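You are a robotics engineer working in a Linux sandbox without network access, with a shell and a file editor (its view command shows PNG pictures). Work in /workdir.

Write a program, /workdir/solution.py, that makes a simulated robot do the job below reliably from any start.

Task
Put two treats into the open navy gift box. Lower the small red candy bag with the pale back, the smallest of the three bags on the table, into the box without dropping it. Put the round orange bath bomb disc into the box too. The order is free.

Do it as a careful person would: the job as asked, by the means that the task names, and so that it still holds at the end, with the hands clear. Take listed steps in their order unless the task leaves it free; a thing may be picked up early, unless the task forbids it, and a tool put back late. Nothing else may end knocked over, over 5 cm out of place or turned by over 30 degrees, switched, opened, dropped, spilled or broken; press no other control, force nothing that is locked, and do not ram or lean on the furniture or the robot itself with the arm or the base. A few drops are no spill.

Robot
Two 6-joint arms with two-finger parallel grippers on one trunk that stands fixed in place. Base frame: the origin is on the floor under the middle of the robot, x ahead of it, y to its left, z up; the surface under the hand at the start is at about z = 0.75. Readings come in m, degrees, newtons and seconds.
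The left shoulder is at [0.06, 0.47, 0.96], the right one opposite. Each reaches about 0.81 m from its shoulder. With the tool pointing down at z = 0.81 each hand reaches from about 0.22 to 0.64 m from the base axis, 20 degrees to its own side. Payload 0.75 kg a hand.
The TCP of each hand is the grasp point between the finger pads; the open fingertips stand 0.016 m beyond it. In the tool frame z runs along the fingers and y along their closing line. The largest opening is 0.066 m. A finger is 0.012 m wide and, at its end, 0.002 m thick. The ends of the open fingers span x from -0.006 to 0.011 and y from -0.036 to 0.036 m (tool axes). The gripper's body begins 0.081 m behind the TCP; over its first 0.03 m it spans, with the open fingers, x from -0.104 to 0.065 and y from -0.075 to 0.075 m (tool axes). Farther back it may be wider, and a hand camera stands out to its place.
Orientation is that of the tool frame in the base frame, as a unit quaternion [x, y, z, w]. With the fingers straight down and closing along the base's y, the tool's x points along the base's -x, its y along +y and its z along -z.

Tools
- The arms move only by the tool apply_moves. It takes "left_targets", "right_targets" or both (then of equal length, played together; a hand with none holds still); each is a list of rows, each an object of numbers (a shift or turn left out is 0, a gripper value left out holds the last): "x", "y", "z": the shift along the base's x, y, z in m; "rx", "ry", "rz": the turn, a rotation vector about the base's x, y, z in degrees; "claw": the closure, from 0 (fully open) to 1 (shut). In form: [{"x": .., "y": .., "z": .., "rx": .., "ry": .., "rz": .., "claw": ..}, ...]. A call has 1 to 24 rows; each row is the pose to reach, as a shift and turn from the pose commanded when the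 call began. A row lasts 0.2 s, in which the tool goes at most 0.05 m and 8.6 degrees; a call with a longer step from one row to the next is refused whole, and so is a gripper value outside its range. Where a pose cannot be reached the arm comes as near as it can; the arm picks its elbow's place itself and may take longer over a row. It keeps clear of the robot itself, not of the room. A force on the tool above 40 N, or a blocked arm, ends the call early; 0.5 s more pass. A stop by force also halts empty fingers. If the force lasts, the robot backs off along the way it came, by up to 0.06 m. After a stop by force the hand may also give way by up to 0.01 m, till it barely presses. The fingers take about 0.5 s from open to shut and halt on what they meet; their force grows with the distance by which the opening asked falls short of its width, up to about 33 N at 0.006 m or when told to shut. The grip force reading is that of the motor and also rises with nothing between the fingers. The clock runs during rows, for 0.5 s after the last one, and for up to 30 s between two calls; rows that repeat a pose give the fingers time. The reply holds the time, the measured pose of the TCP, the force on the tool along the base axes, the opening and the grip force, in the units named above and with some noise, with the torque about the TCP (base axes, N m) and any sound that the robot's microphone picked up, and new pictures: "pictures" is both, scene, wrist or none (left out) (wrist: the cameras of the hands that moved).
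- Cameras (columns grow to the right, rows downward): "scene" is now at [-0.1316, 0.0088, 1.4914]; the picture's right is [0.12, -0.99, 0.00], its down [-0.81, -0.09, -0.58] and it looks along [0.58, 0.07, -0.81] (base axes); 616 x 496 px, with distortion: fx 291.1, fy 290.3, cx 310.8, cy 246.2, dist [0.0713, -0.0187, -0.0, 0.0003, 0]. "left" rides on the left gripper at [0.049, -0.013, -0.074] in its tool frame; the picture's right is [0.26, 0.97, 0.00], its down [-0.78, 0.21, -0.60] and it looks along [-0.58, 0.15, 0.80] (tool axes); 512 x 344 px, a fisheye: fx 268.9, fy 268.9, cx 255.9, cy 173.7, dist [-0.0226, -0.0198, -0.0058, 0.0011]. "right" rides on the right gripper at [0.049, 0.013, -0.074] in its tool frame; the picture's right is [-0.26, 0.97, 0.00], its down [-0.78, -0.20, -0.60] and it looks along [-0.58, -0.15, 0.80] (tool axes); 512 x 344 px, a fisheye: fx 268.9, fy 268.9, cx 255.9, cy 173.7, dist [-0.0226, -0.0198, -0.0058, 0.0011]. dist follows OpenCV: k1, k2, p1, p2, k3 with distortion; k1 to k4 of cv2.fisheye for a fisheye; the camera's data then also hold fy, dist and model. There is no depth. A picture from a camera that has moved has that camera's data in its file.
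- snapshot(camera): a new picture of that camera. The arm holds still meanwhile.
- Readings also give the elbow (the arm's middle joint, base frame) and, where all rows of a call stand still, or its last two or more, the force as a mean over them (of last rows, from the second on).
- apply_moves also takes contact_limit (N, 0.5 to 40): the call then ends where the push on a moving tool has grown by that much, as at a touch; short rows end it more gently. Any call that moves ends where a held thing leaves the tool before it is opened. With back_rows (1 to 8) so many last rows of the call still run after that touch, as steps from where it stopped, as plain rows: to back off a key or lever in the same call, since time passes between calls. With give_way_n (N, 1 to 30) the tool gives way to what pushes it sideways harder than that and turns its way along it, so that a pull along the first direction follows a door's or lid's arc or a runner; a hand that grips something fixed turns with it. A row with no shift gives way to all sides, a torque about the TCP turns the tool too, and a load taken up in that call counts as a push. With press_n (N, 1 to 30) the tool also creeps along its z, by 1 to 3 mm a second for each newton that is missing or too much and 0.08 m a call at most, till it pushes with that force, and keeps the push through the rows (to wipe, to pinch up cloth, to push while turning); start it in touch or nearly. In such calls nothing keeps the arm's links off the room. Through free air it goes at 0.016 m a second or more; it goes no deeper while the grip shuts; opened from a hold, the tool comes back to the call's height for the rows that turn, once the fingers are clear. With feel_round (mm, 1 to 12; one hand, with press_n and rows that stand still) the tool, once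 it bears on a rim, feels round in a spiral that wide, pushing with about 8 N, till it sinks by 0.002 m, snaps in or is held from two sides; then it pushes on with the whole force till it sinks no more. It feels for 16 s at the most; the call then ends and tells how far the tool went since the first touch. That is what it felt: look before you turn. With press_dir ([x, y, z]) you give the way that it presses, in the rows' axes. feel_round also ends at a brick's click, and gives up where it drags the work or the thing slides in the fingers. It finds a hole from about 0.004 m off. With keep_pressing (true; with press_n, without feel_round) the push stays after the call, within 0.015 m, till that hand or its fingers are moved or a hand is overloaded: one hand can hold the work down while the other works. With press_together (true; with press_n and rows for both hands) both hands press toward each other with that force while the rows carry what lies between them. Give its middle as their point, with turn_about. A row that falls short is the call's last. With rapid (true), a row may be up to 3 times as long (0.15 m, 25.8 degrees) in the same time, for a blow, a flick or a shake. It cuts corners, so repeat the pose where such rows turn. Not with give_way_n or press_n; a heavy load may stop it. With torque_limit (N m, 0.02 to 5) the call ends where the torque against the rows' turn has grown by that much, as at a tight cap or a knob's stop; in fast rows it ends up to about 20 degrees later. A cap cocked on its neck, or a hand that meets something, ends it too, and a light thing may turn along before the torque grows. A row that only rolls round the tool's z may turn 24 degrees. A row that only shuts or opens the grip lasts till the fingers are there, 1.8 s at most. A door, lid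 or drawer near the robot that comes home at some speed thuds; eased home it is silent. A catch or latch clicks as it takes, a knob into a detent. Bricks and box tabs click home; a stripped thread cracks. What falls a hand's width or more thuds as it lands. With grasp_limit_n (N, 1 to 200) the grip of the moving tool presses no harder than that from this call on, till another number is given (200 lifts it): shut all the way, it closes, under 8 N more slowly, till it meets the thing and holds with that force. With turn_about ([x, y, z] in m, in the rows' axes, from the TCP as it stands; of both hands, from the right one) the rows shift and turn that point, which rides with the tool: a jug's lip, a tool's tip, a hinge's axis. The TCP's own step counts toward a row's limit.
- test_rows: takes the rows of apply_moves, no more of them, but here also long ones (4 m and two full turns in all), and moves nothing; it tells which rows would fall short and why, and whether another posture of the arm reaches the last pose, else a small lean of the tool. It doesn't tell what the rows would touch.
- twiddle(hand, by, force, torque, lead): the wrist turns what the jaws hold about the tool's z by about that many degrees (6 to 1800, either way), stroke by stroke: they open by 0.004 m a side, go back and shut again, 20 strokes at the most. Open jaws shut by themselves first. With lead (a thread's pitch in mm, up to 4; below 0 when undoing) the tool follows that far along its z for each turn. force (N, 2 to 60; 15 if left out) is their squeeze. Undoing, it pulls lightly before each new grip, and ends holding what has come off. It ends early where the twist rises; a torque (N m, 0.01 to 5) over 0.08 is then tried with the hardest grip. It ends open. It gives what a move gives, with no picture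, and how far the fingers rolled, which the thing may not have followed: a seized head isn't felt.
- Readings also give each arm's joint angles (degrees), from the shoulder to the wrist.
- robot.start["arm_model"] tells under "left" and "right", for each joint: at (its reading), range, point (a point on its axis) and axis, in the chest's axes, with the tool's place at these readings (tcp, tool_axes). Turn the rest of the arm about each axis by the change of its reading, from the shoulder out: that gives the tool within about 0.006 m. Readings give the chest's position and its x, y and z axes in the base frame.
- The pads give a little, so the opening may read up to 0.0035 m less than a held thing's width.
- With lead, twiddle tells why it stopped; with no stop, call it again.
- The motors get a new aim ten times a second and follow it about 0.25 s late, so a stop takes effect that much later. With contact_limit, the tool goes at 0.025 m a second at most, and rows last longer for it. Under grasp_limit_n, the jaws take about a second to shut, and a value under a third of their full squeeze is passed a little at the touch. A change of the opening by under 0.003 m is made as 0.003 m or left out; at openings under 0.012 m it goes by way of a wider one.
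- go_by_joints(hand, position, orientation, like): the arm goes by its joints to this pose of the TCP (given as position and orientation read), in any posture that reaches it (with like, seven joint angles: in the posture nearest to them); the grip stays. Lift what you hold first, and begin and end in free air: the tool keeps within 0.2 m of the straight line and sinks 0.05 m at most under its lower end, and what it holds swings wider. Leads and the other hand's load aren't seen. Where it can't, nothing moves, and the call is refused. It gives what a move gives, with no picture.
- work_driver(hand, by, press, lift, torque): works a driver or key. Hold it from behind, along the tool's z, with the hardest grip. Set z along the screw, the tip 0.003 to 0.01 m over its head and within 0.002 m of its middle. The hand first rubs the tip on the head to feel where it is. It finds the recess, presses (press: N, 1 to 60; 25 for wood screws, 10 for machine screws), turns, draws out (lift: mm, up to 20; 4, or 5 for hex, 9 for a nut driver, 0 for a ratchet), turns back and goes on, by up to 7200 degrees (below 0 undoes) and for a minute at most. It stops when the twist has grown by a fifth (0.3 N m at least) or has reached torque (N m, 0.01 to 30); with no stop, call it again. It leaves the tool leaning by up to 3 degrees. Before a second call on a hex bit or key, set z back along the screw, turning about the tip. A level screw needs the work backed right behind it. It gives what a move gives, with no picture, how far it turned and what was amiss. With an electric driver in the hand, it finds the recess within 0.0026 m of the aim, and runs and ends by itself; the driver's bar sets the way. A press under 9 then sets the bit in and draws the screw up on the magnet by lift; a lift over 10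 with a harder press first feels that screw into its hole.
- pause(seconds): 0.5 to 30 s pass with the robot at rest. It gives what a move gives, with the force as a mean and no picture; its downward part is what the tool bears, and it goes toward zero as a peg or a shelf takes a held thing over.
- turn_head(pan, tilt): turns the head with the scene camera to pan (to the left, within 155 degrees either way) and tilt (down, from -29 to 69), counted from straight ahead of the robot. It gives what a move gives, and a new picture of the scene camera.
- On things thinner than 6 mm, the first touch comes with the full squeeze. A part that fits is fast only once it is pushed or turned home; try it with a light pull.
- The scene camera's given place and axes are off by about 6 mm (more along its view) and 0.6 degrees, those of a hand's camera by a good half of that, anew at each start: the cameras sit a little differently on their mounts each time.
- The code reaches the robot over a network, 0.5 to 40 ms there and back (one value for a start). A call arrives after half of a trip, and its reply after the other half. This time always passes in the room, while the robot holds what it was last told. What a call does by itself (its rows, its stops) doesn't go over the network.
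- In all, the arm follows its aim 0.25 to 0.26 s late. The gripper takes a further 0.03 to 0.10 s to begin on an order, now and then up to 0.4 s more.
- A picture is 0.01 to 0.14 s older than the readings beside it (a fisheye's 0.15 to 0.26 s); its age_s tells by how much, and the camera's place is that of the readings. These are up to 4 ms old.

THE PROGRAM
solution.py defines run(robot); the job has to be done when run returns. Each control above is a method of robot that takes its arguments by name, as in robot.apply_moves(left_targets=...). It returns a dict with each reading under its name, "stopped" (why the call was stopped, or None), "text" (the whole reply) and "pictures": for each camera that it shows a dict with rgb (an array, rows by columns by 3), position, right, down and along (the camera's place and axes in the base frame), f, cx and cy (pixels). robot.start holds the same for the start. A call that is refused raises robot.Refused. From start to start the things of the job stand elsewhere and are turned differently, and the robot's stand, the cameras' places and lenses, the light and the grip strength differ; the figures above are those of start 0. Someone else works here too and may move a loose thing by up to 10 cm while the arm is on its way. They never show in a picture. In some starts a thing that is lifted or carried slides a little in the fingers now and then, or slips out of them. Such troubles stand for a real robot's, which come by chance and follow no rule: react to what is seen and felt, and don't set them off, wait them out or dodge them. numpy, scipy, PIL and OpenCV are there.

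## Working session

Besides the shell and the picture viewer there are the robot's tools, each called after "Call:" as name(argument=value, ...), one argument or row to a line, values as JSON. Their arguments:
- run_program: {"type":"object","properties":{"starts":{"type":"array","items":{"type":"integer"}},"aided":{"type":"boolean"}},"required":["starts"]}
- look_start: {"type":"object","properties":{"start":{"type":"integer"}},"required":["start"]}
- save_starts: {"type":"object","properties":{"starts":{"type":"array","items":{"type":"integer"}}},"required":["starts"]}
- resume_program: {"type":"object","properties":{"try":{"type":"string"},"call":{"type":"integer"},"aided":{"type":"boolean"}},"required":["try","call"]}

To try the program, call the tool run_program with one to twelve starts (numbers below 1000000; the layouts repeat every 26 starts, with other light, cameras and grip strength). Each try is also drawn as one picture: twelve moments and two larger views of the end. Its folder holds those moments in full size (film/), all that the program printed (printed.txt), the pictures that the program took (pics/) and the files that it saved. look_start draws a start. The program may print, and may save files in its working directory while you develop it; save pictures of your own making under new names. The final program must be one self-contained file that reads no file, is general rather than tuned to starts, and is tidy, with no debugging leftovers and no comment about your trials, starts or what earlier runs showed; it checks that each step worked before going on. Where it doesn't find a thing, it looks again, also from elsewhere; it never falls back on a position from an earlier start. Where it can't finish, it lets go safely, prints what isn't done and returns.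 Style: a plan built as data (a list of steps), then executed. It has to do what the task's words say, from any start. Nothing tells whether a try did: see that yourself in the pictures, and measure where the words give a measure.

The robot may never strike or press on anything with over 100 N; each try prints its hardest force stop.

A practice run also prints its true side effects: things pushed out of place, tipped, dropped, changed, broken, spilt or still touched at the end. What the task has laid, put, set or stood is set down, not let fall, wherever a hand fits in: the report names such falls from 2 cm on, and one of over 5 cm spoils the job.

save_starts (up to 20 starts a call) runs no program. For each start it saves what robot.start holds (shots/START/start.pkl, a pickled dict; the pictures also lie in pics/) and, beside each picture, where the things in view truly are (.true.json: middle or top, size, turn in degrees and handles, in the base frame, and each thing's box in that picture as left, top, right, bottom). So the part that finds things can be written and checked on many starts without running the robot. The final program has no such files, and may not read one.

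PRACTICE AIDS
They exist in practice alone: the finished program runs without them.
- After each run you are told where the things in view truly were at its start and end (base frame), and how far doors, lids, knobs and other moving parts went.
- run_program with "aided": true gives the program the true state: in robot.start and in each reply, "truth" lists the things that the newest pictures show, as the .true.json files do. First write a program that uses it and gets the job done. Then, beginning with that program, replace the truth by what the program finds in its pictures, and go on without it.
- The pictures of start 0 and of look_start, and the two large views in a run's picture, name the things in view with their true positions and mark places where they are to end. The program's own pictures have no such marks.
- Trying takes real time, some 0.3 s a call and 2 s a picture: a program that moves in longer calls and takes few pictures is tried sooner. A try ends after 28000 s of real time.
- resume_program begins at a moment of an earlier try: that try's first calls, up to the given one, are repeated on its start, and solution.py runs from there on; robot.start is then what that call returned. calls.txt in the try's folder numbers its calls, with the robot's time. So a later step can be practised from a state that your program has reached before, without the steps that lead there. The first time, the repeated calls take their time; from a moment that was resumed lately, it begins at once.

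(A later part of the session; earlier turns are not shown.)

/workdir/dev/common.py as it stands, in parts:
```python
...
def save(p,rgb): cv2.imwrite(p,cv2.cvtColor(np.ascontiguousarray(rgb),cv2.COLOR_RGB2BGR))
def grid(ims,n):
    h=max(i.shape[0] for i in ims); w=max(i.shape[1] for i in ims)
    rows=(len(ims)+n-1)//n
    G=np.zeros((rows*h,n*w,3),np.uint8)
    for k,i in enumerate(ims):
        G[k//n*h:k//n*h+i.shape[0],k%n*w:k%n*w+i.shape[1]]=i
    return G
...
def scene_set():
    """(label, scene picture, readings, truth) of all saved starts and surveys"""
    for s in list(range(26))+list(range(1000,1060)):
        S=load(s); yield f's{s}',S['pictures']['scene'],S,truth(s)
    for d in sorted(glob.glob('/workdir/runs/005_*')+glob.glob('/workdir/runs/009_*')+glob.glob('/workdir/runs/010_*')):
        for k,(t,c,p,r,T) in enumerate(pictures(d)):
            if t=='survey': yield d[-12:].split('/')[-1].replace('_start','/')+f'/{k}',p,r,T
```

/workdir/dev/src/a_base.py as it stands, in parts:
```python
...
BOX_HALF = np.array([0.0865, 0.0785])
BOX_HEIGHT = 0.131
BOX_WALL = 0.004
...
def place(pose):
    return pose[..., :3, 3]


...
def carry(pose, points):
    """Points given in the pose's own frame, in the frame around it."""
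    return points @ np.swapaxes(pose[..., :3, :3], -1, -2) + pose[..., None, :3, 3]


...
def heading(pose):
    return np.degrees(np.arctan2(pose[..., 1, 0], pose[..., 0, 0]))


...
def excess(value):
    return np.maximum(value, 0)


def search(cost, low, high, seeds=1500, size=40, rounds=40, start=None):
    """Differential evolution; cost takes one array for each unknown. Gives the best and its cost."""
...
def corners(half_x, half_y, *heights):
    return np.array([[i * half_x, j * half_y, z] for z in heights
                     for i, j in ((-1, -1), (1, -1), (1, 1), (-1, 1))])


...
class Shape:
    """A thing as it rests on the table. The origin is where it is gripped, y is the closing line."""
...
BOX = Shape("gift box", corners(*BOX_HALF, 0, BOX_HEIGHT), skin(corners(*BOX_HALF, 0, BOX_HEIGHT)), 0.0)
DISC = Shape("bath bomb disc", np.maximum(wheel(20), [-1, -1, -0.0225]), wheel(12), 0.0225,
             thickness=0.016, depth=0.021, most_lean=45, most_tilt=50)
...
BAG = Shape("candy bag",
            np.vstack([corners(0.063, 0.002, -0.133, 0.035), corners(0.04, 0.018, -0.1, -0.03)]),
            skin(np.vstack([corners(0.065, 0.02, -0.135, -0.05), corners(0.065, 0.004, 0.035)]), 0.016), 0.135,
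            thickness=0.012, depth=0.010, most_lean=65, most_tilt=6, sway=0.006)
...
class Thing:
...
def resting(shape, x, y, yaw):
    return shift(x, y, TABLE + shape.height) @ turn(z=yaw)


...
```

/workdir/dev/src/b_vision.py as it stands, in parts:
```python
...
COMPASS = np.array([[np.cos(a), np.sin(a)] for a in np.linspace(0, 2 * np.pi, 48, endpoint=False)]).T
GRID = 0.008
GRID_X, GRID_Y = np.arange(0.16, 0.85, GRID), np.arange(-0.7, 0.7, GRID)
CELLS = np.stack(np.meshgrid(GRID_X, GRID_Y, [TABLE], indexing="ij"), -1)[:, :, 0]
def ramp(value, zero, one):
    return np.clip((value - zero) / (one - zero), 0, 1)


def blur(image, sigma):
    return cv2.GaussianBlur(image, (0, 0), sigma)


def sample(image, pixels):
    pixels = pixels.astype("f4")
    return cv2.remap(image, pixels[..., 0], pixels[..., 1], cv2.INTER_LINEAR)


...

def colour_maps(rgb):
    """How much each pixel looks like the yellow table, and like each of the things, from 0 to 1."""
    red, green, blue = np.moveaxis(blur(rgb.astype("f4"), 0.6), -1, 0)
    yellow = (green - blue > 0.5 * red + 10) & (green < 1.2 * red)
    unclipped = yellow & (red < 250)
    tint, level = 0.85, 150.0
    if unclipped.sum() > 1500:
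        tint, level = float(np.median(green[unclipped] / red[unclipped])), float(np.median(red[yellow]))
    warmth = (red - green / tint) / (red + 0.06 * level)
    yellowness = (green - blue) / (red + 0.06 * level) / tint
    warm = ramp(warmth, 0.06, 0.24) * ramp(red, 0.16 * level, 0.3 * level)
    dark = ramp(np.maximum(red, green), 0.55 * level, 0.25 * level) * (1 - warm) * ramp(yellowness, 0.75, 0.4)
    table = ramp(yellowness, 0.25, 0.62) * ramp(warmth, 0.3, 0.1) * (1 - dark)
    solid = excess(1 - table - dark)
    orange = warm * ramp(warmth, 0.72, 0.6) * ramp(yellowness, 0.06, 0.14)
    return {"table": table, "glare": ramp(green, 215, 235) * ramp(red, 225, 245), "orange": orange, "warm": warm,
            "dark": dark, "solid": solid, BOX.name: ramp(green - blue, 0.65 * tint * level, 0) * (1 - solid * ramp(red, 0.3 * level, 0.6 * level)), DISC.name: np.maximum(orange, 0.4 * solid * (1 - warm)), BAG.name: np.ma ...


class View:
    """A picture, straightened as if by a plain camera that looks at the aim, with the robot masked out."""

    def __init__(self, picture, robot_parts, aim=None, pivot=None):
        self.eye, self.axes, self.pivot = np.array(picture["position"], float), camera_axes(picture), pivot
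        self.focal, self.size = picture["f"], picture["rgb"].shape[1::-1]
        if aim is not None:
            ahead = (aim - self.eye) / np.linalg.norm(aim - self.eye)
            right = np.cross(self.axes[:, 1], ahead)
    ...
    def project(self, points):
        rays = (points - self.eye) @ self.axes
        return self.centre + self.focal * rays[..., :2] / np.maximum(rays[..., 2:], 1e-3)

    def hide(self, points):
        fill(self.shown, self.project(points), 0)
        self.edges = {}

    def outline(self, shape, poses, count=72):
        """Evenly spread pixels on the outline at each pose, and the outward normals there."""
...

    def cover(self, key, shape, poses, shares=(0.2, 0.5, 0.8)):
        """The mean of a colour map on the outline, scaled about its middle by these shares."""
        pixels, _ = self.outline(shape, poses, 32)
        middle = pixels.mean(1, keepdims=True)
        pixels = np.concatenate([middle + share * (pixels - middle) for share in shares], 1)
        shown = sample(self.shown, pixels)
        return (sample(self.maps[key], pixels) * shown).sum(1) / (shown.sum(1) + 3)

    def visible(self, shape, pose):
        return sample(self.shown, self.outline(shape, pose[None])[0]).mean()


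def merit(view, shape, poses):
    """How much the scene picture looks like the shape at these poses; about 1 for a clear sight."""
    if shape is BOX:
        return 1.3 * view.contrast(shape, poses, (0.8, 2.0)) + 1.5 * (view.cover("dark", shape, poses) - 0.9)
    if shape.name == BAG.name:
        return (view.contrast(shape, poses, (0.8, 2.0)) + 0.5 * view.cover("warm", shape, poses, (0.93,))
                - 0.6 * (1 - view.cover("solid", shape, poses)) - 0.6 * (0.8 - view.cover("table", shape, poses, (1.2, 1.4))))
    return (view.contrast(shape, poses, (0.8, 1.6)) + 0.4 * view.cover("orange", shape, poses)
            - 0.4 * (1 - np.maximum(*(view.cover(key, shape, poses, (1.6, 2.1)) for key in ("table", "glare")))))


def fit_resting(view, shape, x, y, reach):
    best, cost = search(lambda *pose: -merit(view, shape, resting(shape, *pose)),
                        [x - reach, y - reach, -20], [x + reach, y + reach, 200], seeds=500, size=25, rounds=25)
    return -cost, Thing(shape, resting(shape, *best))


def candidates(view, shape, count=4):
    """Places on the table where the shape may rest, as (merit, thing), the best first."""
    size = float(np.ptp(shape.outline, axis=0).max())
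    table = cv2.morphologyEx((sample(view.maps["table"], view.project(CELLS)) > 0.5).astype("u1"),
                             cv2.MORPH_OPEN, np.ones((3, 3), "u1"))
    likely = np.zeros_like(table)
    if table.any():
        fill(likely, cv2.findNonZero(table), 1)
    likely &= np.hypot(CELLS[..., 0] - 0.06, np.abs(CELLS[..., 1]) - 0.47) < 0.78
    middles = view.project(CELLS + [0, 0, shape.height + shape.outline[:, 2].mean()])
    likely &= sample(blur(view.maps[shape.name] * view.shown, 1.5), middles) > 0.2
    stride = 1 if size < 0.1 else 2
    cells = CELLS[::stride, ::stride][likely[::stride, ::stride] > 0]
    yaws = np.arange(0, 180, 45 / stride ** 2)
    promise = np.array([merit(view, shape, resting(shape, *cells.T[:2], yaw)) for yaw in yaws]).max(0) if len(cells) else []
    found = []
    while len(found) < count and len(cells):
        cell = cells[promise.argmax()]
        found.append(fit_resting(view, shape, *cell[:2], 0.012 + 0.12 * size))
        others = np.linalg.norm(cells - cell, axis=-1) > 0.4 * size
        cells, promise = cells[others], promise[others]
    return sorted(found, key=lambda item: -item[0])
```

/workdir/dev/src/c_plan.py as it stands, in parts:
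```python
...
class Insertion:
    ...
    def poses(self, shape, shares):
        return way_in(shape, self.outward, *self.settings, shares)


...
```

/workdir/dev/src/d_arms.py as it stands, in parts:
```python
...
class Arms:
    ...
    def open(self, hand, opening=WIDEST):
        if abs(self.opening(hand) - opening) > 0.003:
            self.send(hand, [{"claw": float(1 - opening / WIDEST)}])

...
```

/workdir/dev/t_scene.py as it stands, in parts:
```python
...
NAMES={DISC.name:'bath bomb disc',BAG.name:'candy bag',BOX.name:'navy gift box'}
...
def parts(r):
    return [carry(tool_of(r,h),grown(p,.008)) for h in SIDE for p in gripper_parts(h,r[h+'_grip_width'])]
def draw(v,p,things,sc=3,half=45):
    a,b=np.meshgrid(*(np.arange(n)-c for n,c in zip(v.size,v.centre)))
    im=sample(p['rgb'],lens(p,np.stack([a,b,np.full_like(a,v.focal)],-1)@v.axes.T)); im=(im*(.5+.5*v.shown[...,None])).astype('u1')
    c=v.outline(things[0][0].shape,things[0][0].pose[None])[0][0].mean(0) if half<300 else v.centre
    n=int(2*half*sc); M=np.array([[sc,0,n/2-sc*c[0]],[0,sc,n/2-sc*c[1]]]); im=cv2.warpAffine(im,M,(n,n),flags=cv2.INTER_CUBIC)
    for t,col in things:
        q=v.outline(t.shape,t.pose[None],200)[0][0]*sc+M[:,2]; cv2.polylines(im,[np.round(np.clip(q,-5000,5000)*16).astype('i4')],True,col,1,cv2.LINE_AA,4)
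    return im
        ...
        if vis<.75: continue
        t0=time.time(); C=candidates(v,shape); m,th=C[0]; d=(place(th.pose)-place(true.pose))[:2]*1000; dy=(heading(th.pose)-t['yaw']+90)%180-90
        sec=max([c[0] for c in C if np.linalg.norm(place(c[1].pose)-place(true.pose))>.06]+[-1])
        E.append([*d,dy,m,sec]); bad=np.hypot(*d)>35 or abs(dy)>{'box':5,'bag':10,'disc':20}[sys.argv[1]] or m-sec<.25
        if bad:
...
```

View /workdir/dev/g_box.png

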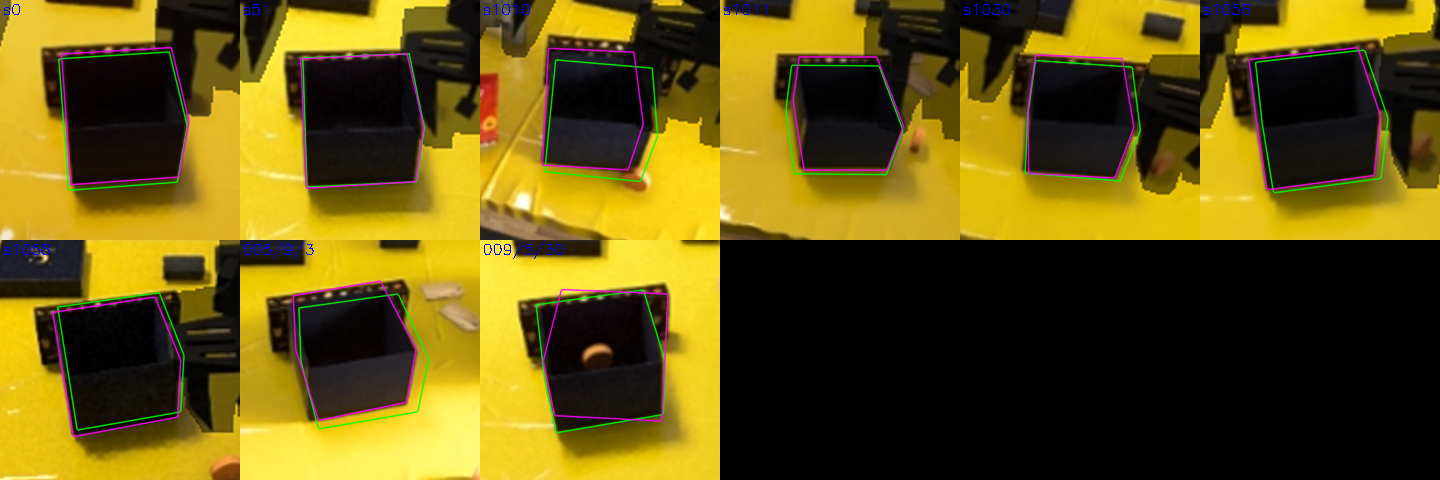

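```bash
cd /workdir/dev; cat > /tmp/v.py <<'EOF'
import sys; sys.path.insert(0,'/workdir/dev')
from t_scene import *
ims=[]
want={'s23':BAG,'s1026':BAG,'s1052':BAG,'s1058':BAG,'s9':DISC,'s24':DISC,'s1002':DISC,'005/9/3':DISC,'005/24/3':DISC,'s1038':DISC,'s22':DISC,'s15':DISC}
for lab,p,r,T in scene_set():
    if lab not in want: continue
    sh=want[lab]; t=T[NAMES[sh.name]]; v=View(p,parts(r)); true=Thing(sh,resting(sh,*t['centre'][:2],t['yaw']))
    m,f=fit_resting(v,sh,*t['centre'][:2],.03)
    z=(3,40) if sh is BAG else (8,15)
    a=draw(v,p,[(f,(255,0,255))],*z); cv2.putText(a,f'{lab} {m:.2f}',(2,14),0,.5,(0,0,255),1)
    q=dict(p); M=colour_maps(p['rgb']); q['rgb']=(255*np.stack([M[sh.name],M['table'],M['dark']],-1)).astype('u1')
    ims+=[a,draw(v,q,[(f,(255,0,255))],*z)]
save('g0.png',grid(ims,6))
EOF
python3 /tmp/v.py
```

```text
(no output)
```

View /workdir/dev/g0.png

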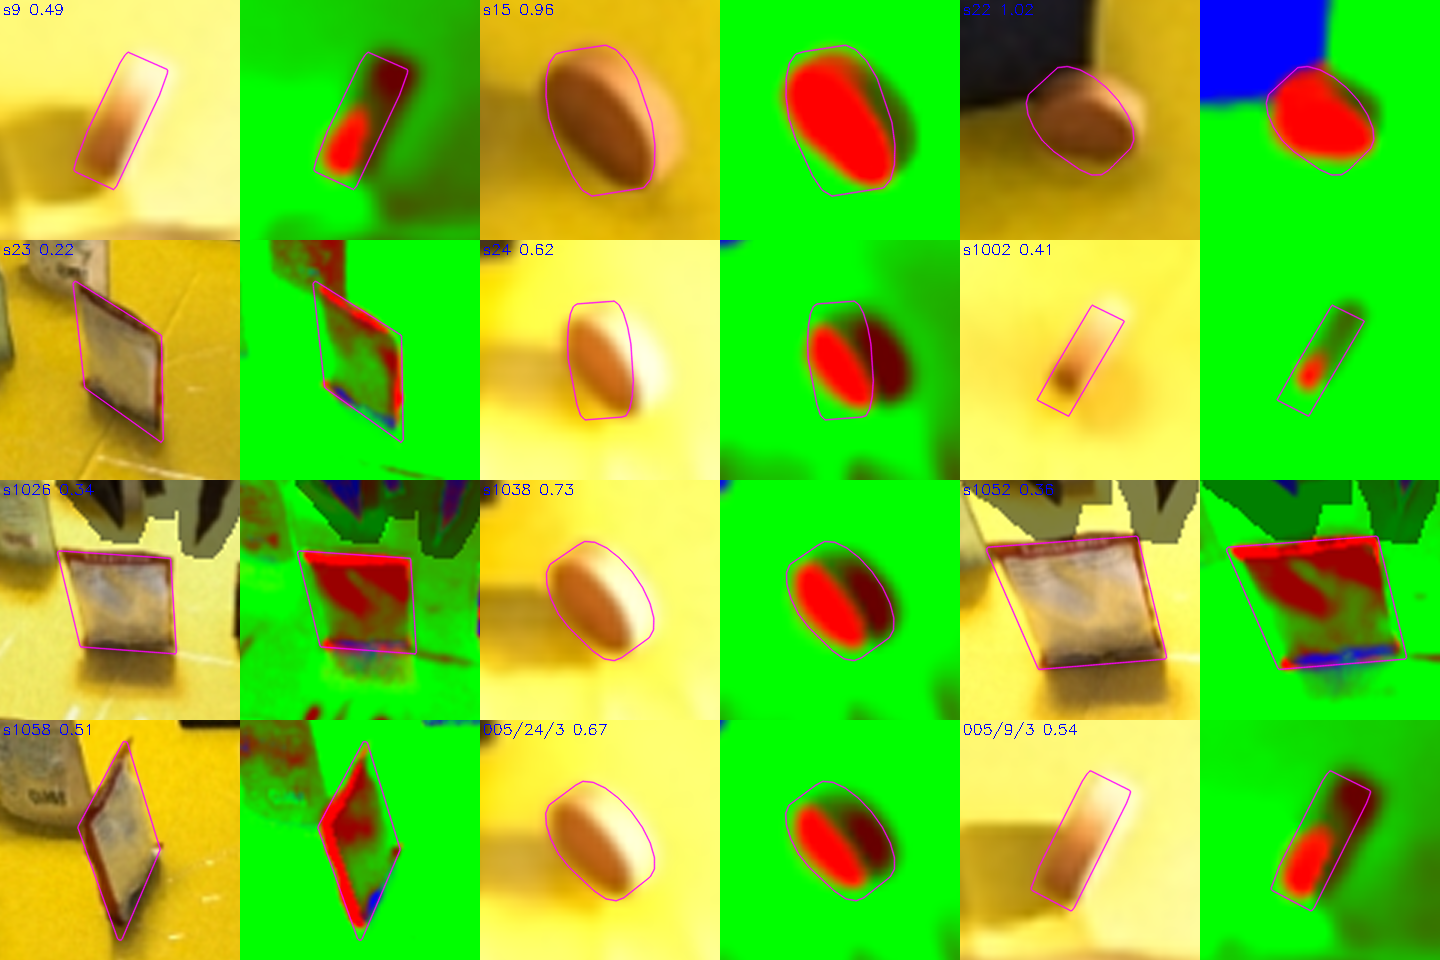

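```bash
cd /workdir/dev; python3 - <<'EOF'
s=open('src/b_vision.py').read()
a=s.index('def colour_maps'); b=s.index('class View')
s=s[:a]+'''def colour_maps(rgb):
    """How much each pixel looks like the yellow table, and like each of the things, from 0 to 1.

    Colours count by how they differ from what the table shows at the same brightness in this picture."""
    red, green, blue = np.moveaxis(blur(rgb.astype("f4"), 0.6), -1, 0)
    yellow = (blue < 0.35 * green + 1.5 * excess(green - 190)) & (0.68 * red < green) & (green < 1.15 * red) & (green > 50)
    bands = [yellow & (np.abs(green - middle) < 6) for middle in range(54, 256, 10)]
    tones = [[np.median(channel[band]) for channel in (red, green, blue)] for band in bands if band.sum() > 150]
    tones = np.array(tones or [[180, 150, 15]])
    reds, greens, blues = np.vstack([[0, 0, 0], tones, tones[-1] + (256 - tones[-1, 1]) * np.array([1.2, 1, 1])]).T
    level = float(np.median(green[yellow])) if yellow.sum() > 1500 else 150.0
    warmth = (red - np.minimum(np.interp(green, greens, reds), 255)) / (red + 0.08 * level)
    pallor = (blue - np.interp(green, greens, blues)) / (green + 0.1 * level)
    warm = ramp(warmth, 0.05, 0.22) * ramp(red, 0.2 * level, 0.35 * level)
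    dark = ramp(green, 0.6 * level, 0.3 * level) * (1 - warm) * ramp(green - blue, 0.3 * level, 0.12 * level)
    table = ramp(pallor, 0.3, 0.08) * ramp(np.abs(warmth), 0.22, 0.06) * (1 - dark)
    solid = excess(1 - table - dark)
    orange = warm * ramp(warmth, 0.72, 0.6) * ramp(green - blue, 0.05 * red, 0.12 * red)
    return {"table": table, "dark": dark, "solid": solid, "warm": warm, "orange": orange,
            BOX.name: ramp(green - blue, 0.65 * level, 0) * (1 - solid * ramp(red, 0.4 * level, 0.75 * level)),
            DISC.name: np.maximum(orange, 0.7 * solid * (1 - warm) * ramp(green, 0.6 * level, 0.9 * level)),
            BAG.name: np.maximum(warm, 0.7 * solid)}


'''+s[b:]
a=s.index('def merit'); b=s.index('def fit_resting')
s=s[:a]+'''def merit(view, shape, poses):
    """How much the scene picture looks like the shape at these poses; about 1 for a clear sight."""
    def cover(key, *shares):
        return view.cover(key, shape, poses, shares)

    contrast = view.contrast(shape, poses, (0.8, 2.0))
    if shape is BOX:
        return 1.5 * contrast - excess(0.8 - cover("dark", 0.6, 0.85))
    if shape.name == BAG.name:
        return contrast + 0.6 * (cover("warm", 0.93) + cover("solid", 0.2, 0.5, 0.8) + cover("table", 1.2, 1.4) - 2)
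    return contrast + 0.5 * np.sqrt(cover("orange", 0.2, 0.5, 0.8)) - cover("solid", 1.6, 2.1, 2.6) - cover("warm", 1.6, 2.1)


'''+s[b:]
s=s.replace("poses, shares=(0.2, 0.5, 0.8)):","poses, shares):")
open('src/b_vision.py','w').write(s)
t=open('t_scene.py').read()
t=t.replace("        t0=time.time(); C=","        if shape is DISC and T['candy bag']['centre'][1]>0: v.hide(carry(resting(BAG,*T['candy bag']['centre'][:2],T['candy bag']['yaw']),BAG.outline*1.1))\n        t0=time.time(); C=")
open('t_scene.py','w').write(t)
EOF
(python3 t_scene.py disc > /tmp/disc.txt &  (python3 t_scene.py bag > /tmp/bag.txt;python3 t_scene.py box > /tmp/box.txt); wait); cat /tmp/disc.txt /tmp/bag.txt /tmp/box.txt; python3 /tmp/v.py
```

```text
s9 [12 16] 1 m 0.76 2nd 0.75 vis 1.00 [0.77 0.55] | s24 [4 0] 10 m 0.75 2nd 0.70 vis 1.00 [ 0.6  -0.54] | s1002 [-32 522] 82 m 0.77 2nd 0.77 vis 1.00 [0.35 0.22] | s1013 [ 372 -239] 67 m 0.84 2nd 0.84 vis 0.78 [ 0.85 -0.41] | s1016 [10  5] 8 m 1.04 2nd 0.79 vis 1.00 [ 0.66 -0.67] | s1024 [4 1] -5 m 1.18 2nd 1.08 vis 1.00 [ 0.84 -0.37] | s1028 [ 7 -3] 2 m 1.06 2nd 0.90 vis 1.00 [ 0.81 -0.47] | s1034 [-2  0] -6 m 1.22 2nd 0.98 vis 1.00 [ 0.85 -0.47] | s1042 [6 9] 6 m 1.02 2nd 0.79 vis 1.00 [ 0.64 -0.59] | s1044 [-1  4] -2 m 1.08 2nd 0.88 vis 1.00 [ 0.81 -0.37] | 005/24/3 [ 3 -1] 7 m 0.86 2nd 0.62 vis 1.00 [ 0.6  -0.33] | 005/9/3 [12 16] 0 m 0.81 2nd 0.57 vis 1.00 [ 0.59 -0.55] | 
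 93 91 mean [3.132 1.391 1.625 1.129 0.684] sd [8.804 6.476 5.596 0.114 0.109] min m 0.7477714227379761 max 2nd 1.0758936849420804 t 0.7066071033477783
s11 [14  8] 11 m 0.73 2nd 0.42 vis 1.00 [0.54 0.27] | s12 [-22 -18] -3 m 0.36 2nd 0.19 vis 0.84 [ 0.36 -0.7 ] | s15 [-12  -8] -2 m 0.61 2nd 0.37 vis 1.00 [0.65 0.59] | s20 [-16   3] -2 m 0.37 2nd 0.14 vis 0.93 [ 0.43 -0.68] | s23 [165 308] -83 m 0.39 2nd 0.39 vis 1.00 [0.67 0.54] | s1000 [-20   2] -8 m 0.46 2nd 0.38 vis 0.87 [0.64 0.54] | s1007 [-14  -9] 2 m 0.44 2nd 0.31 vis 1.00 [0.69 0.48] | s1011 [161 301] -81 m 0.40 2nd 0.40 vis 1.00 [0.66 0.53] | s1023 [-23  -9] -1 m 0.35 2nd 0.28 vis 0.91 [ 0.36 -0.73] | s1024 [-7 -9] 2 m 0.47 2nd 0.29 vis 0.88 [0.7  0.59] | s1025 [14 15] 12 m 0.55 2nd 0.22 vis 0.77 [0.67 0.56] | s1026 [-23  -2] -3 m 0.35 2nd 0.27 vis 0.90 [0.64 0.54] | s1044 [-11   0] 1 m 0.52 2nd 0.28 vis 1.00 [0.65 0.55] | s1049 [-9  9] 1 m 0.42 2nd 0.24 vis 0.92 [ 0.36 -0.71] | s1052 [-5 -4] -2 m 0.27 2nd 0.25 vis 0.90 [0.66 0.54] | s1059 [-17  -5] 0 m 0.39 2nd 0.31 vis 1.00 [0.69 0.49] | 005/23/3 [-10  -7] -4 m 0.40 2nd 0.37 vis 1.00 [0.67 0.54] | 005/4/3 [-18  -8] -3 m 0.58 2nd 0.39 vis 1.00 [0.64 0.53] | 010/10/3 [ -1 -11] 3 m 0.59 2nd 0.37 vis 1.00 [0.71 0.59] | 010/23/3 [-10  -7] -4 m 0.39 2nd 0.37 vis 1.00 [0.67 0.54] | 
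 95 93 mean [-2.365 -0.814 -0.316  0.733  0.272] sd [13.383  8.624  4.055  0.218  0.096] min m 0.27370474131286343 max 2nd 0.49454966932689676 t 0.8236165046691895
s5 [-6  2] 0 m 0.39 2nd 0.31 vis 0.79 [ 0.6  -0.41] | s20 [10  7] -88 m 0.52 2nd 0.21 vis 0.84 [ 0.66 -0.59] | s25 [-1  9] 0 m 0.61 2nd 0.43 vis 0.94 [ 0.66 -0.42] | s1011 [19 -8] -90 m 0.41 2nd 0.19 vis 0.79 [ 0.56 -0.05] | s1019 [ 0 -8] 0 m 0.54 2nd 0.30 vis 0.83 [ 0.68 -0.43] | s1027 [-18  19] 1 m 0.62 2nd 0.39 vis 0.83 [ 0.59 -0.4 ] | s1036 [11  0] 2 m 0.56 2nd 0.40 vis 0.79 [ 0.6  -0.49] | s1040 [0 3] 2 m 0.44 2nd 0.33 vis 0.78 [ 0.62 -0.47] | s1045 [16 -8] 1 m 0.53 2nd 0.35 vis 0.79 [ 0.61 -0.45] | s1058 [-15   5] 0 m 0.37 2nd 0.31 vis 0.87 [0.8  0.18] | 005/8/3 [3 1] -88 m 0.56 2nd 0.18 vis 1.00 [ 0.59 -0.43] | 009/5/30 [  7 -16] -15 m 0.45 2nd 0.07 vis 1.00 [ 0.58 -0.38] | 
 85 85 mean [ 5.726  1.616 -0.635  0.616  0.218] sd [9.703 7.418 2.205 0.108 0.118] min m 0.3684568350244413 max 2nd 0.4321335401675658 t 0.39278674125671387
```

View /workdir/dev/g0.png

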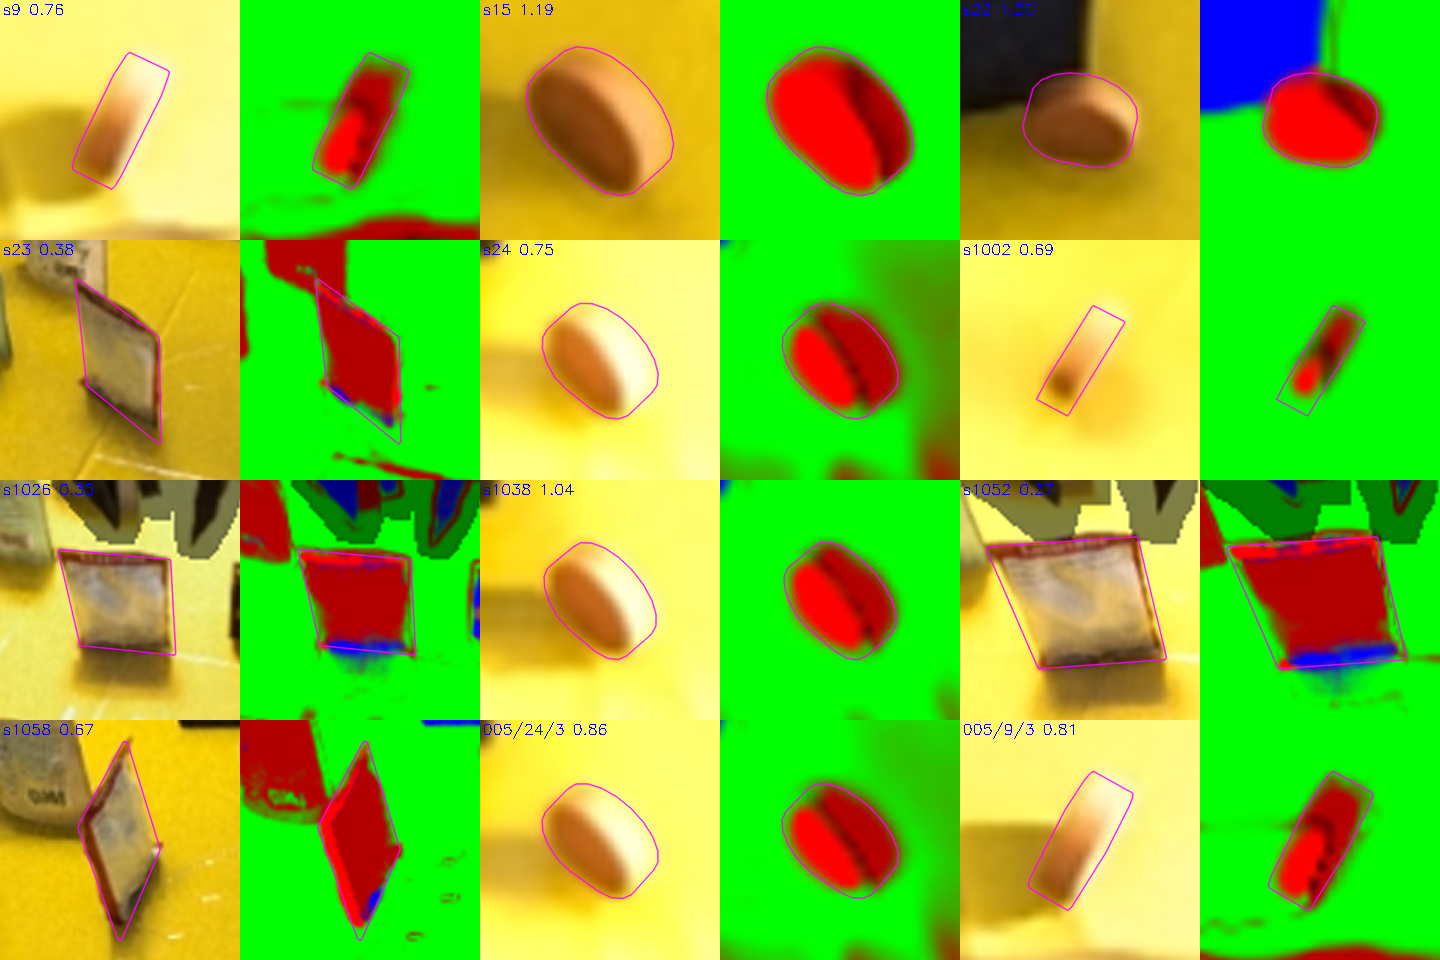

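```bash
cd /workdir/dev; cat > /tmp/v2.py <<'EOF'
import sys; sys.path.insert(0,'/workdir/dev')
from t_scene import *
ims=[]
want=['009/5/30','005/8/3','s20','005/9/3','005/14/3','005/22/3']
for lab,p,r,T in scene_set():
    if lab not in want: continue
    sh=BOX; t=T[NAMES[sh.name]]; v=View(p,parts(r)); true=Thing(sh,resting(sh,*t['centre'][:2],t['yaw']))
    m,f=fit_resting(v,sh,*t['centre'][:2],.03)
    best,c=search(lambda *q:-merit(v,sh,resting(sh,*q)),[t['centre'][0]-.03,t['centre'][1]-.03,97],[t['centre'][0]+.03,t['centre'][1]+.03,107],300,20,20); g=Thing(sh,resting(sh,*best))
    z=(2.4,50)
    q=dict(p); q['rgb']=(255*(p['rgb']/255)**.45).astype('u1')
    a=draw(v,q,[(f,(255,0,255))],*z); cv2.putText(a,f'{lab} {m:.2f} {-c:.2f}',(2,14),0,.5,(0,0,255),1)
    M=colour_maps(p['rgb']); q['rgb']=(255*np.stack([M[sh.name]]*3,-1)).astype('u1')
    ims+=[a,draw(v,q,[(g,(0,255,0))],*z)]
save('g0.png',grid(ims,6))
EOF
python3 /tmp/v2.py
cat > /tmp/fb.py <<'EOF'
import sys; sys.path.insert(0,'/workdir/dev')
from t_scene import *
from scipy.optimize import minimize
D=[]
for lab,p,r,T in scene_set():
    if not lab.startswith('s'): continue
    t=T['candy bag']; v=View(p,parts(r)); P=resting(BAG,*t['centre'][:2],t['yaw'])
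    if v.visible(BAG,P)<.95: continue
    v.maps[BAG.name]=np.maximum(v.maps[BAG.name],.5*v.maps['dark'])
    D.append((v,t))
D=D[:36]
def score(wt,wb,zt,zb,bx,by):
    sh=Shape(BAG.name,np.vstack([corners(wt,.002,zt),corners(wb,.002,zb),corners(bx,by,-.1,-.03)]),BAG.body,.135); R=[]
    for v,t in D:
        x,y=t['centre'][:2]; b,c=search(lambda *q:-v.contrast(sh,resting(sh,*q),(.8,2.)),[x-.035,y-.03,t['yaw']-12],[x+.035,y+.03,t['yaw']+12],150,15,14)
        R.append([-c,1000*(b[0]-x),1000*(b[1]-y),b[2]-t['yaw']])
    return np.mean(R,0),np.std(R,0)[1:]
for q in [(.063,.063,.035,-.133,.04,.018),(.059,.059,.035,-.133,.04,.018),(.061,.056,.035,-.133,.04,.018),(.059,.059,.035,-.125,.04,.018),(.059,.059,.031,-.133,.04,.018),(.059,.059,.035,-.133,.04,.013),(.056,.056,.033,-.13,.04,.016)]:
    print(q,*score(*q))
EOF
python3 /tmp/fb.py
```

```text
(0.063, 0.063, 0.035, -0.133, 0.04, 0.018) [ 0.578 -0.135  0.931 -0.701] [14.023 10.434  3.313]
(0.059, 0.059, 0.035, -0.133, 0.04, 0.018) [ 0.592 -1.242  0.165 -0.086] [13.389  9.881  3.362]
(0.061, 0.056, 0.035, -0.133, 0.04, 0.018) [ 0.596 -1.466  0.186 -0.179] [13.425 10.086  3.539]
(0.059, 0.059, 0.035, -0.125, 0.04, 0.018) [ 0.583 -1.87  -0.136 -0.007] [14.379 10.107  3.094]
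(0.059, 0.059, 0.031, -0.133, 0.04, 0.018) [0.583 0.909 1.355 0.304] [13.607 10.059  3.491]
(0.059, 0.059, 0.035, -0.133, 0.04, 0.013) [ 0.582 -0.561  0.385  0.892] [14.089  9.553  3.629]
(0.056, 0.056, 0.033, -0.13, 0.04, 0.016) [ 0.575 -2.134 -0.741  0.983] [12.783  9.901  4.17 ]
```

View /workdir/dev/g0.png

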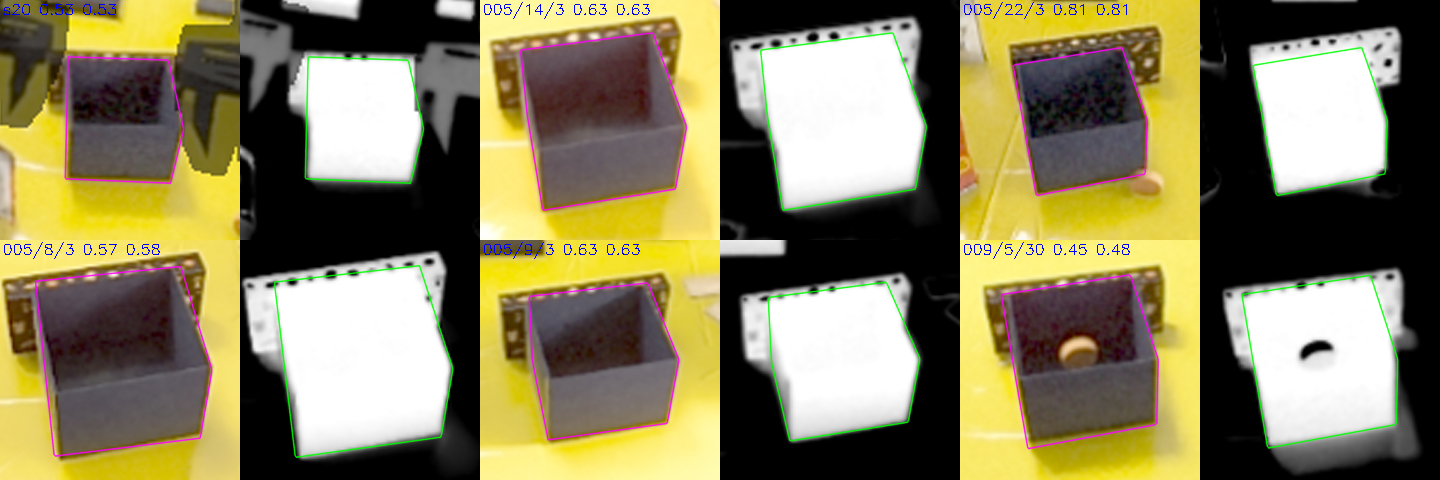

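```bash
cd /workdir/dev; python3 - <<'EOF'
s=open('src/a_base.py').read()
s=s.replace("np.vstack([corners(0.063, 0.002, -0.133, 0.035), corners(0.04, 0.018, -0.1, -0.03)]),","np.vstack([corners(0.061, 0.002, 0.035), corners(0.057, 0.002, -0.133), corners(0.04, 0.018, -0.1, -0.03)]),")
s=s.replace('DISC = Shape("bath bomb disc", np.max','MOUTH = Shape("mouth of the box", corners(*BOX_HALF - BOX_WALL / 2, BOX_HEIGHT), BOX.body, 0.0)\nDISC = Shape("bath bomb disc", np.max')
open('src/a_base.py','w').write(s)
s=open('src/b_vision.py').read()
s=s.replace('''BOX.name: ramp(green - blue, 0.65 * level, 0)''','''MOUTH.name: ramp(np.log((red + green + blue) / level + 0.06), 0.2, -1.8),
            BOX.name: ramp(green - blue, 0.75 * level, 0.1 * level)''')
s=s.replace("BAG.name: np.maximum(warm, 0.7 * solid)}","BAG.name: np.maximum(warm, 0.7 * solid + 0.3 * dark)}")
s=s.replace('''return 1.5 * contrast - excess(0.8 - cover("dark", 0.6, 0.85))''','''return contrast + view.contrast(MOUTH, poses, (0.8, 2.0)) - excess(0.8 - cover("dark", 0.6, 0.85))''')
s=s.replace('''        return contrast + 0.6 * (cover("warm", 0.93) + cover("solid", 0.2, 0.5, 0.8) + cover("table", 1.2, 1.4) - 2)''','''        seam = sample(view.maps["warm"], view.project(carry(poses, BAG_SEAM))).mean(-1)
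        return contrast + 0.4 * (seam + cover("warm", 0.93) + cover("solid", 0.2, 0.5, 0.8) + cover("table", 1.2, 1.4) - 2)''')
s=s.replace("GRID = 0.008\n","BAG_SEAM = np.linspace([-0.05, 0, 0.028], [0.05, 0, 0.028], 12)\nGRID = 0.008\n")
a=s.index('def fit_resting'); b=s.index('def candidates')
s=s[:a]+'''def fit_resting(view, shape, x, y, reach):
    fits = [search(lambda *pose: -merit(view, shape, resting(shape, *pose)), [x - reach, y - reach, yaw - 40],
                   [x + reach, y + reach, yaw + 40], seeds=300, size=20, rounds=25) for yaw in (30, 90, 150)]
    best, cost = min(fits, key=lambda fit: fit[1])
    return -cost, Thing(shape, resting(shape, *best))


'''+s[b:]
s=s.replace("< 0.78\n","< 0.74\n")
open('src/b_vision.py','w').write(s)
t=open('t_scene.py').read()
t=t.replace("E.append([*d,dy,m,sec]);","""
        if shape is BOX:
            x,y=place(th.pose)[:2]; sec=-search(lambda *q:-merit(v,shape,resting(shape,*q)),[x-.02,y-.02,heading(th.pose)+80],[x+.02,y+.02,heading(th.pose)+100],300,20,25)[1]-.2
        E.append([*d,dy,m,sec]);""")
open('t_scene.py','w').write(t)
EOF
(python3 t_scene.py bag > /tmp/bag.txt & python3 t_scene.py box > /tmp/box.txt; wait); cat /tmp/bag.txt /tmp/box.txt
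```

```text
s23 [-13  -4] -1 m 0.71 2nd 0.68 vis 1.00 [0.67 0.54] | s1000 [-19   0] -3 m 0.90 2nd 0.69 vis 0.85 [0.64 0.55] | s1007 [-15 -11] 4 m 0.86 2nd 0.67 vis 1.00 [0.69 0.48] | s1011 [162 301] -86 m 0.71 2nd 0.71 vis 1.00 [0.66 0.53] | s1023 [-22 -10] 1 m 0.79 2nd 0.59 vis 0.89 [ 0.33 -0.68] | s1024 [-10  -9] -2 m 0.84 2nd 0.61 vis 0.88 [0.7  0.59] | s1025 [11 14] 12 m 0.91 2nd 0.53 vis 0.77 [0.67 0.56] | s1026 [-22  -2] 1 m 0.78 2nd 0.58 vis 0.90 [0.64 0.54] | s1030 [-17  -3] 0 m 0.88 2nd 0.63 vis 0.91 [0.7 0.6] | s1049 [-9  9] 1 m 0.75 2nd 0.52 vis 0.92 [ 0.33 -0.67] | s1052 [-4 -5] 1 m 0.71 2nd 0.57 vis 0.92 [0.66 0.54] | s1059 [-18  -5] 1 m 0.83 2nd 0.64 vis 1.00 [0.69 0.49] | 005/23/3 [-11  -8] -1 m 0.73 2nd 0.67 vis 1.00 [0.67 0.54] | 010/23/3 [-8 -6] -1 m 0.70 2nd 0.66 vis 1.00 [0.67 0.54] | 
 95 94 mean [-3.926 -1.726  0.136  1.069  0.519] sd [12.385  8.328  3.48   0.192  0.14 ] min m 0.6879110217429584 max 2nd 0.7976428535104905 t 1.3637645244598389
s4 [-1  0] 2 m 0.71 2nd 0.48 vis 0.78 | s5 [ 0 -3] -2 m 0.51 2nd 0.27 vis 0.79 | s17 [24 23] -89 m 0.75 2nd 0.55 vis 0.77 | s22 [ 8 23] -87 m 0.78 2nd 0.56 vis 0.80 | s1005 [-13   1] -1 m 0.83 2nd 0.61 vis 0.85 | s1010 [16 13] 3 m 0.67 2nd 0.46 vis 0.77 | s1014 [10 -1] 0 m 0.67 2nd 0.44 vis 0.87 | s1018 [ 6 14] 1 m 0.88 2nd 0.65 vis 1.00 | s1036 [13  0] 2 m 0.68 2nd 0.46 vis 0.79 | s1045 [ 16 -16] -5 m 0.58 2nd 0.37 vis 0.79 | s1058 [-12   5] 0 m 0.59 2nd 0.35 vis 0.87 | 009/5/3 [-1 -5] -3 m 0.57 2nd 0.35 vis 1.00 | 009/5/30 [ -4 -17] -13 m 0.55 2nd 0.30 vis 1.00 | 
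 85 85 mean [ 5.79   1.572 -0.512  0.719  0.409] sd [9.327 7.987 2.005 0.111 0.116] min m 0.5073695591601709 max 2nd 0.6503529003516666 t 0.8443756103515625
```

```bash
cd /workdir/dev; cat > /tmp/fb2.py <<'EOF'
import sys; sys.path.insert(0,'/workdir/dev')
from t_scene import *
D=[];seen=set()
for lab,p,r,T in scene_set():
    t=T['navy gift box']; P=resting(BOX,*t['centre'][:2],t['yaw'])
    if np.abs(np.array(T['candy bag']['centre'][:2])-t['centre'][:2]).max()<.075: continue
    key=(lab.rsplit('/',1)[0],T.get('bath bomb disc',{'centre':[0,0]})['centre'][1]>-.03)
    if key in seen: continue
    seen.add(key); v=View(p,parts(r))
    if v.visible(BOX,P)>.9: D.append((v,t,lab))
print(len(D))
def con(v,shape,poses,widths,inset,far):
    v.contrast(shape,poses[:1],widths); px,n=v.outline(shape,poses)
    s=(sample(v.edges[shape.name,widths],px-inset*n)*n).sum(-1)
    if not far: s*=ramp(n@v.away,.8,.6)
    return s.mean(-1)
def score(i1,i2,wm,far,widths):
    R=[]
    for v,t,lab in D:
        x,y=t['centre'][:2]
        f=lambda *q:-(con(v,BOX,resting(BOX,*q),widths,i1,0)+wm*con(v,MOUTH,resting(BOX,*q),widths,i2,far))
        b,c=search(f,[x-.04,y-.035,t['yaw']-25],[x+.04,y+.035,t['yaw']+25],300,20,22)
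        b2,c2=search(f,[x-.04,y-.035,t['yaw']+65],[x+.04,y+.035,t['yaw']+115],300,20,22)
        R.append([-c,1000*(b[0]-x),1000*(b[1]-y),b[2]-t['yaw'],(c2-c)/-c])
    R=np.array(R); k=R[:,4].argmin()
    return R.mean(0),R.std(0)[1:4],'max yaw',np.abs(R[:,3]).max().round(1),'margins',np.sort(R[:,4])[:4],D[k][2]
L=[(0,0,1,1,(.8,2.)),(.8,1.2,1,1,(.8,2.)),(.8,1.2,1,0,(.8,2.)),(.8,1.2,1,0,(.7,1.2)),(.8,1.2,2,1,(.7,1.2)),(1.2,1.5,1,1,(.7,1.2)),(.8,.6,1,1,(.7,1.2)),(.8,1.2,0,1,(.7,1.2))]
for q in L[int(sys.argv[1])::2]: print(q,*score(*q))
EOF
python3 /tmp/fb2.py 0 > /tmp/a.txt & python3 /tmp/fb2.py 1 > /tmp/b.txt; wait; cat /tmp/a.txt /tmp/b.txt
```

```text
51
(0, 0, 1, 1, (0.8, 2.0)) [ 0.777  7.071  1.807 -0.593  0.155] [8.537 7.345 2.528] max yaw 14.9 margins [0.017 0.032 0.045 0.07 ] 009/5/15
(0.8, 1.2, 1, 0, (0.8, 2.0)) [0.703 2.938 2.171 0.28  0.215] [8.269 6.553 0.909] max yaw 2.5 margins [0.121 0.126 0.137 0.15 ] s1056
(0.8, 1.2, 2, 1, (0.7, 1.2)) [1.069 3.877 2.317 0.114 0.205] [8.138 6.385 0.765] max yaw 2.0 margins [0.029 0.055 0.058 0.058] s1056
(0.8, 0.6, 1, 1, (0.7, 1.2)) [0.725 4.474 2.112 0.222 0.22 ] [8.432 6.615 1.131] max yaw 3.4 margins [0.059 0.064 0.095 0.115] s1018
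51
(0.8, 1.2, 1, 1, (0.8, 2.0)) [0.779 3.508 2.217 0.278 0.215] [8.204 6.516 0.889] max yaw 2.3 margins [0.065 0.112 0.115 0.125] s1056
(0.8, 1.2, 1, 0, (0.7, 1.2)) [0.658 2.943 2.14  0.242 0.22 ] [8.278 6.53  0.868] max yaw 2.6 margins [0.11  0.148 0.16  0.163] s1056
(1.2, 1.5, 1, 1, (0.7, 1.2)) [0.678 2.217 2.308 0.382 0.184] [8.01  6.597 1.034] max yaw 3.3 margins [-0.041  0.089  0.095  0.096] s1056
(0.8, 1.2, 0, 1, (0.7, 1.2)) [ 0.389  1.5    0.188 -1.179  0.221] [9.073 9.086 4.707] max yaw 16.7 margins [0.08  0.096 0.141 0.149] 009/5/3
```

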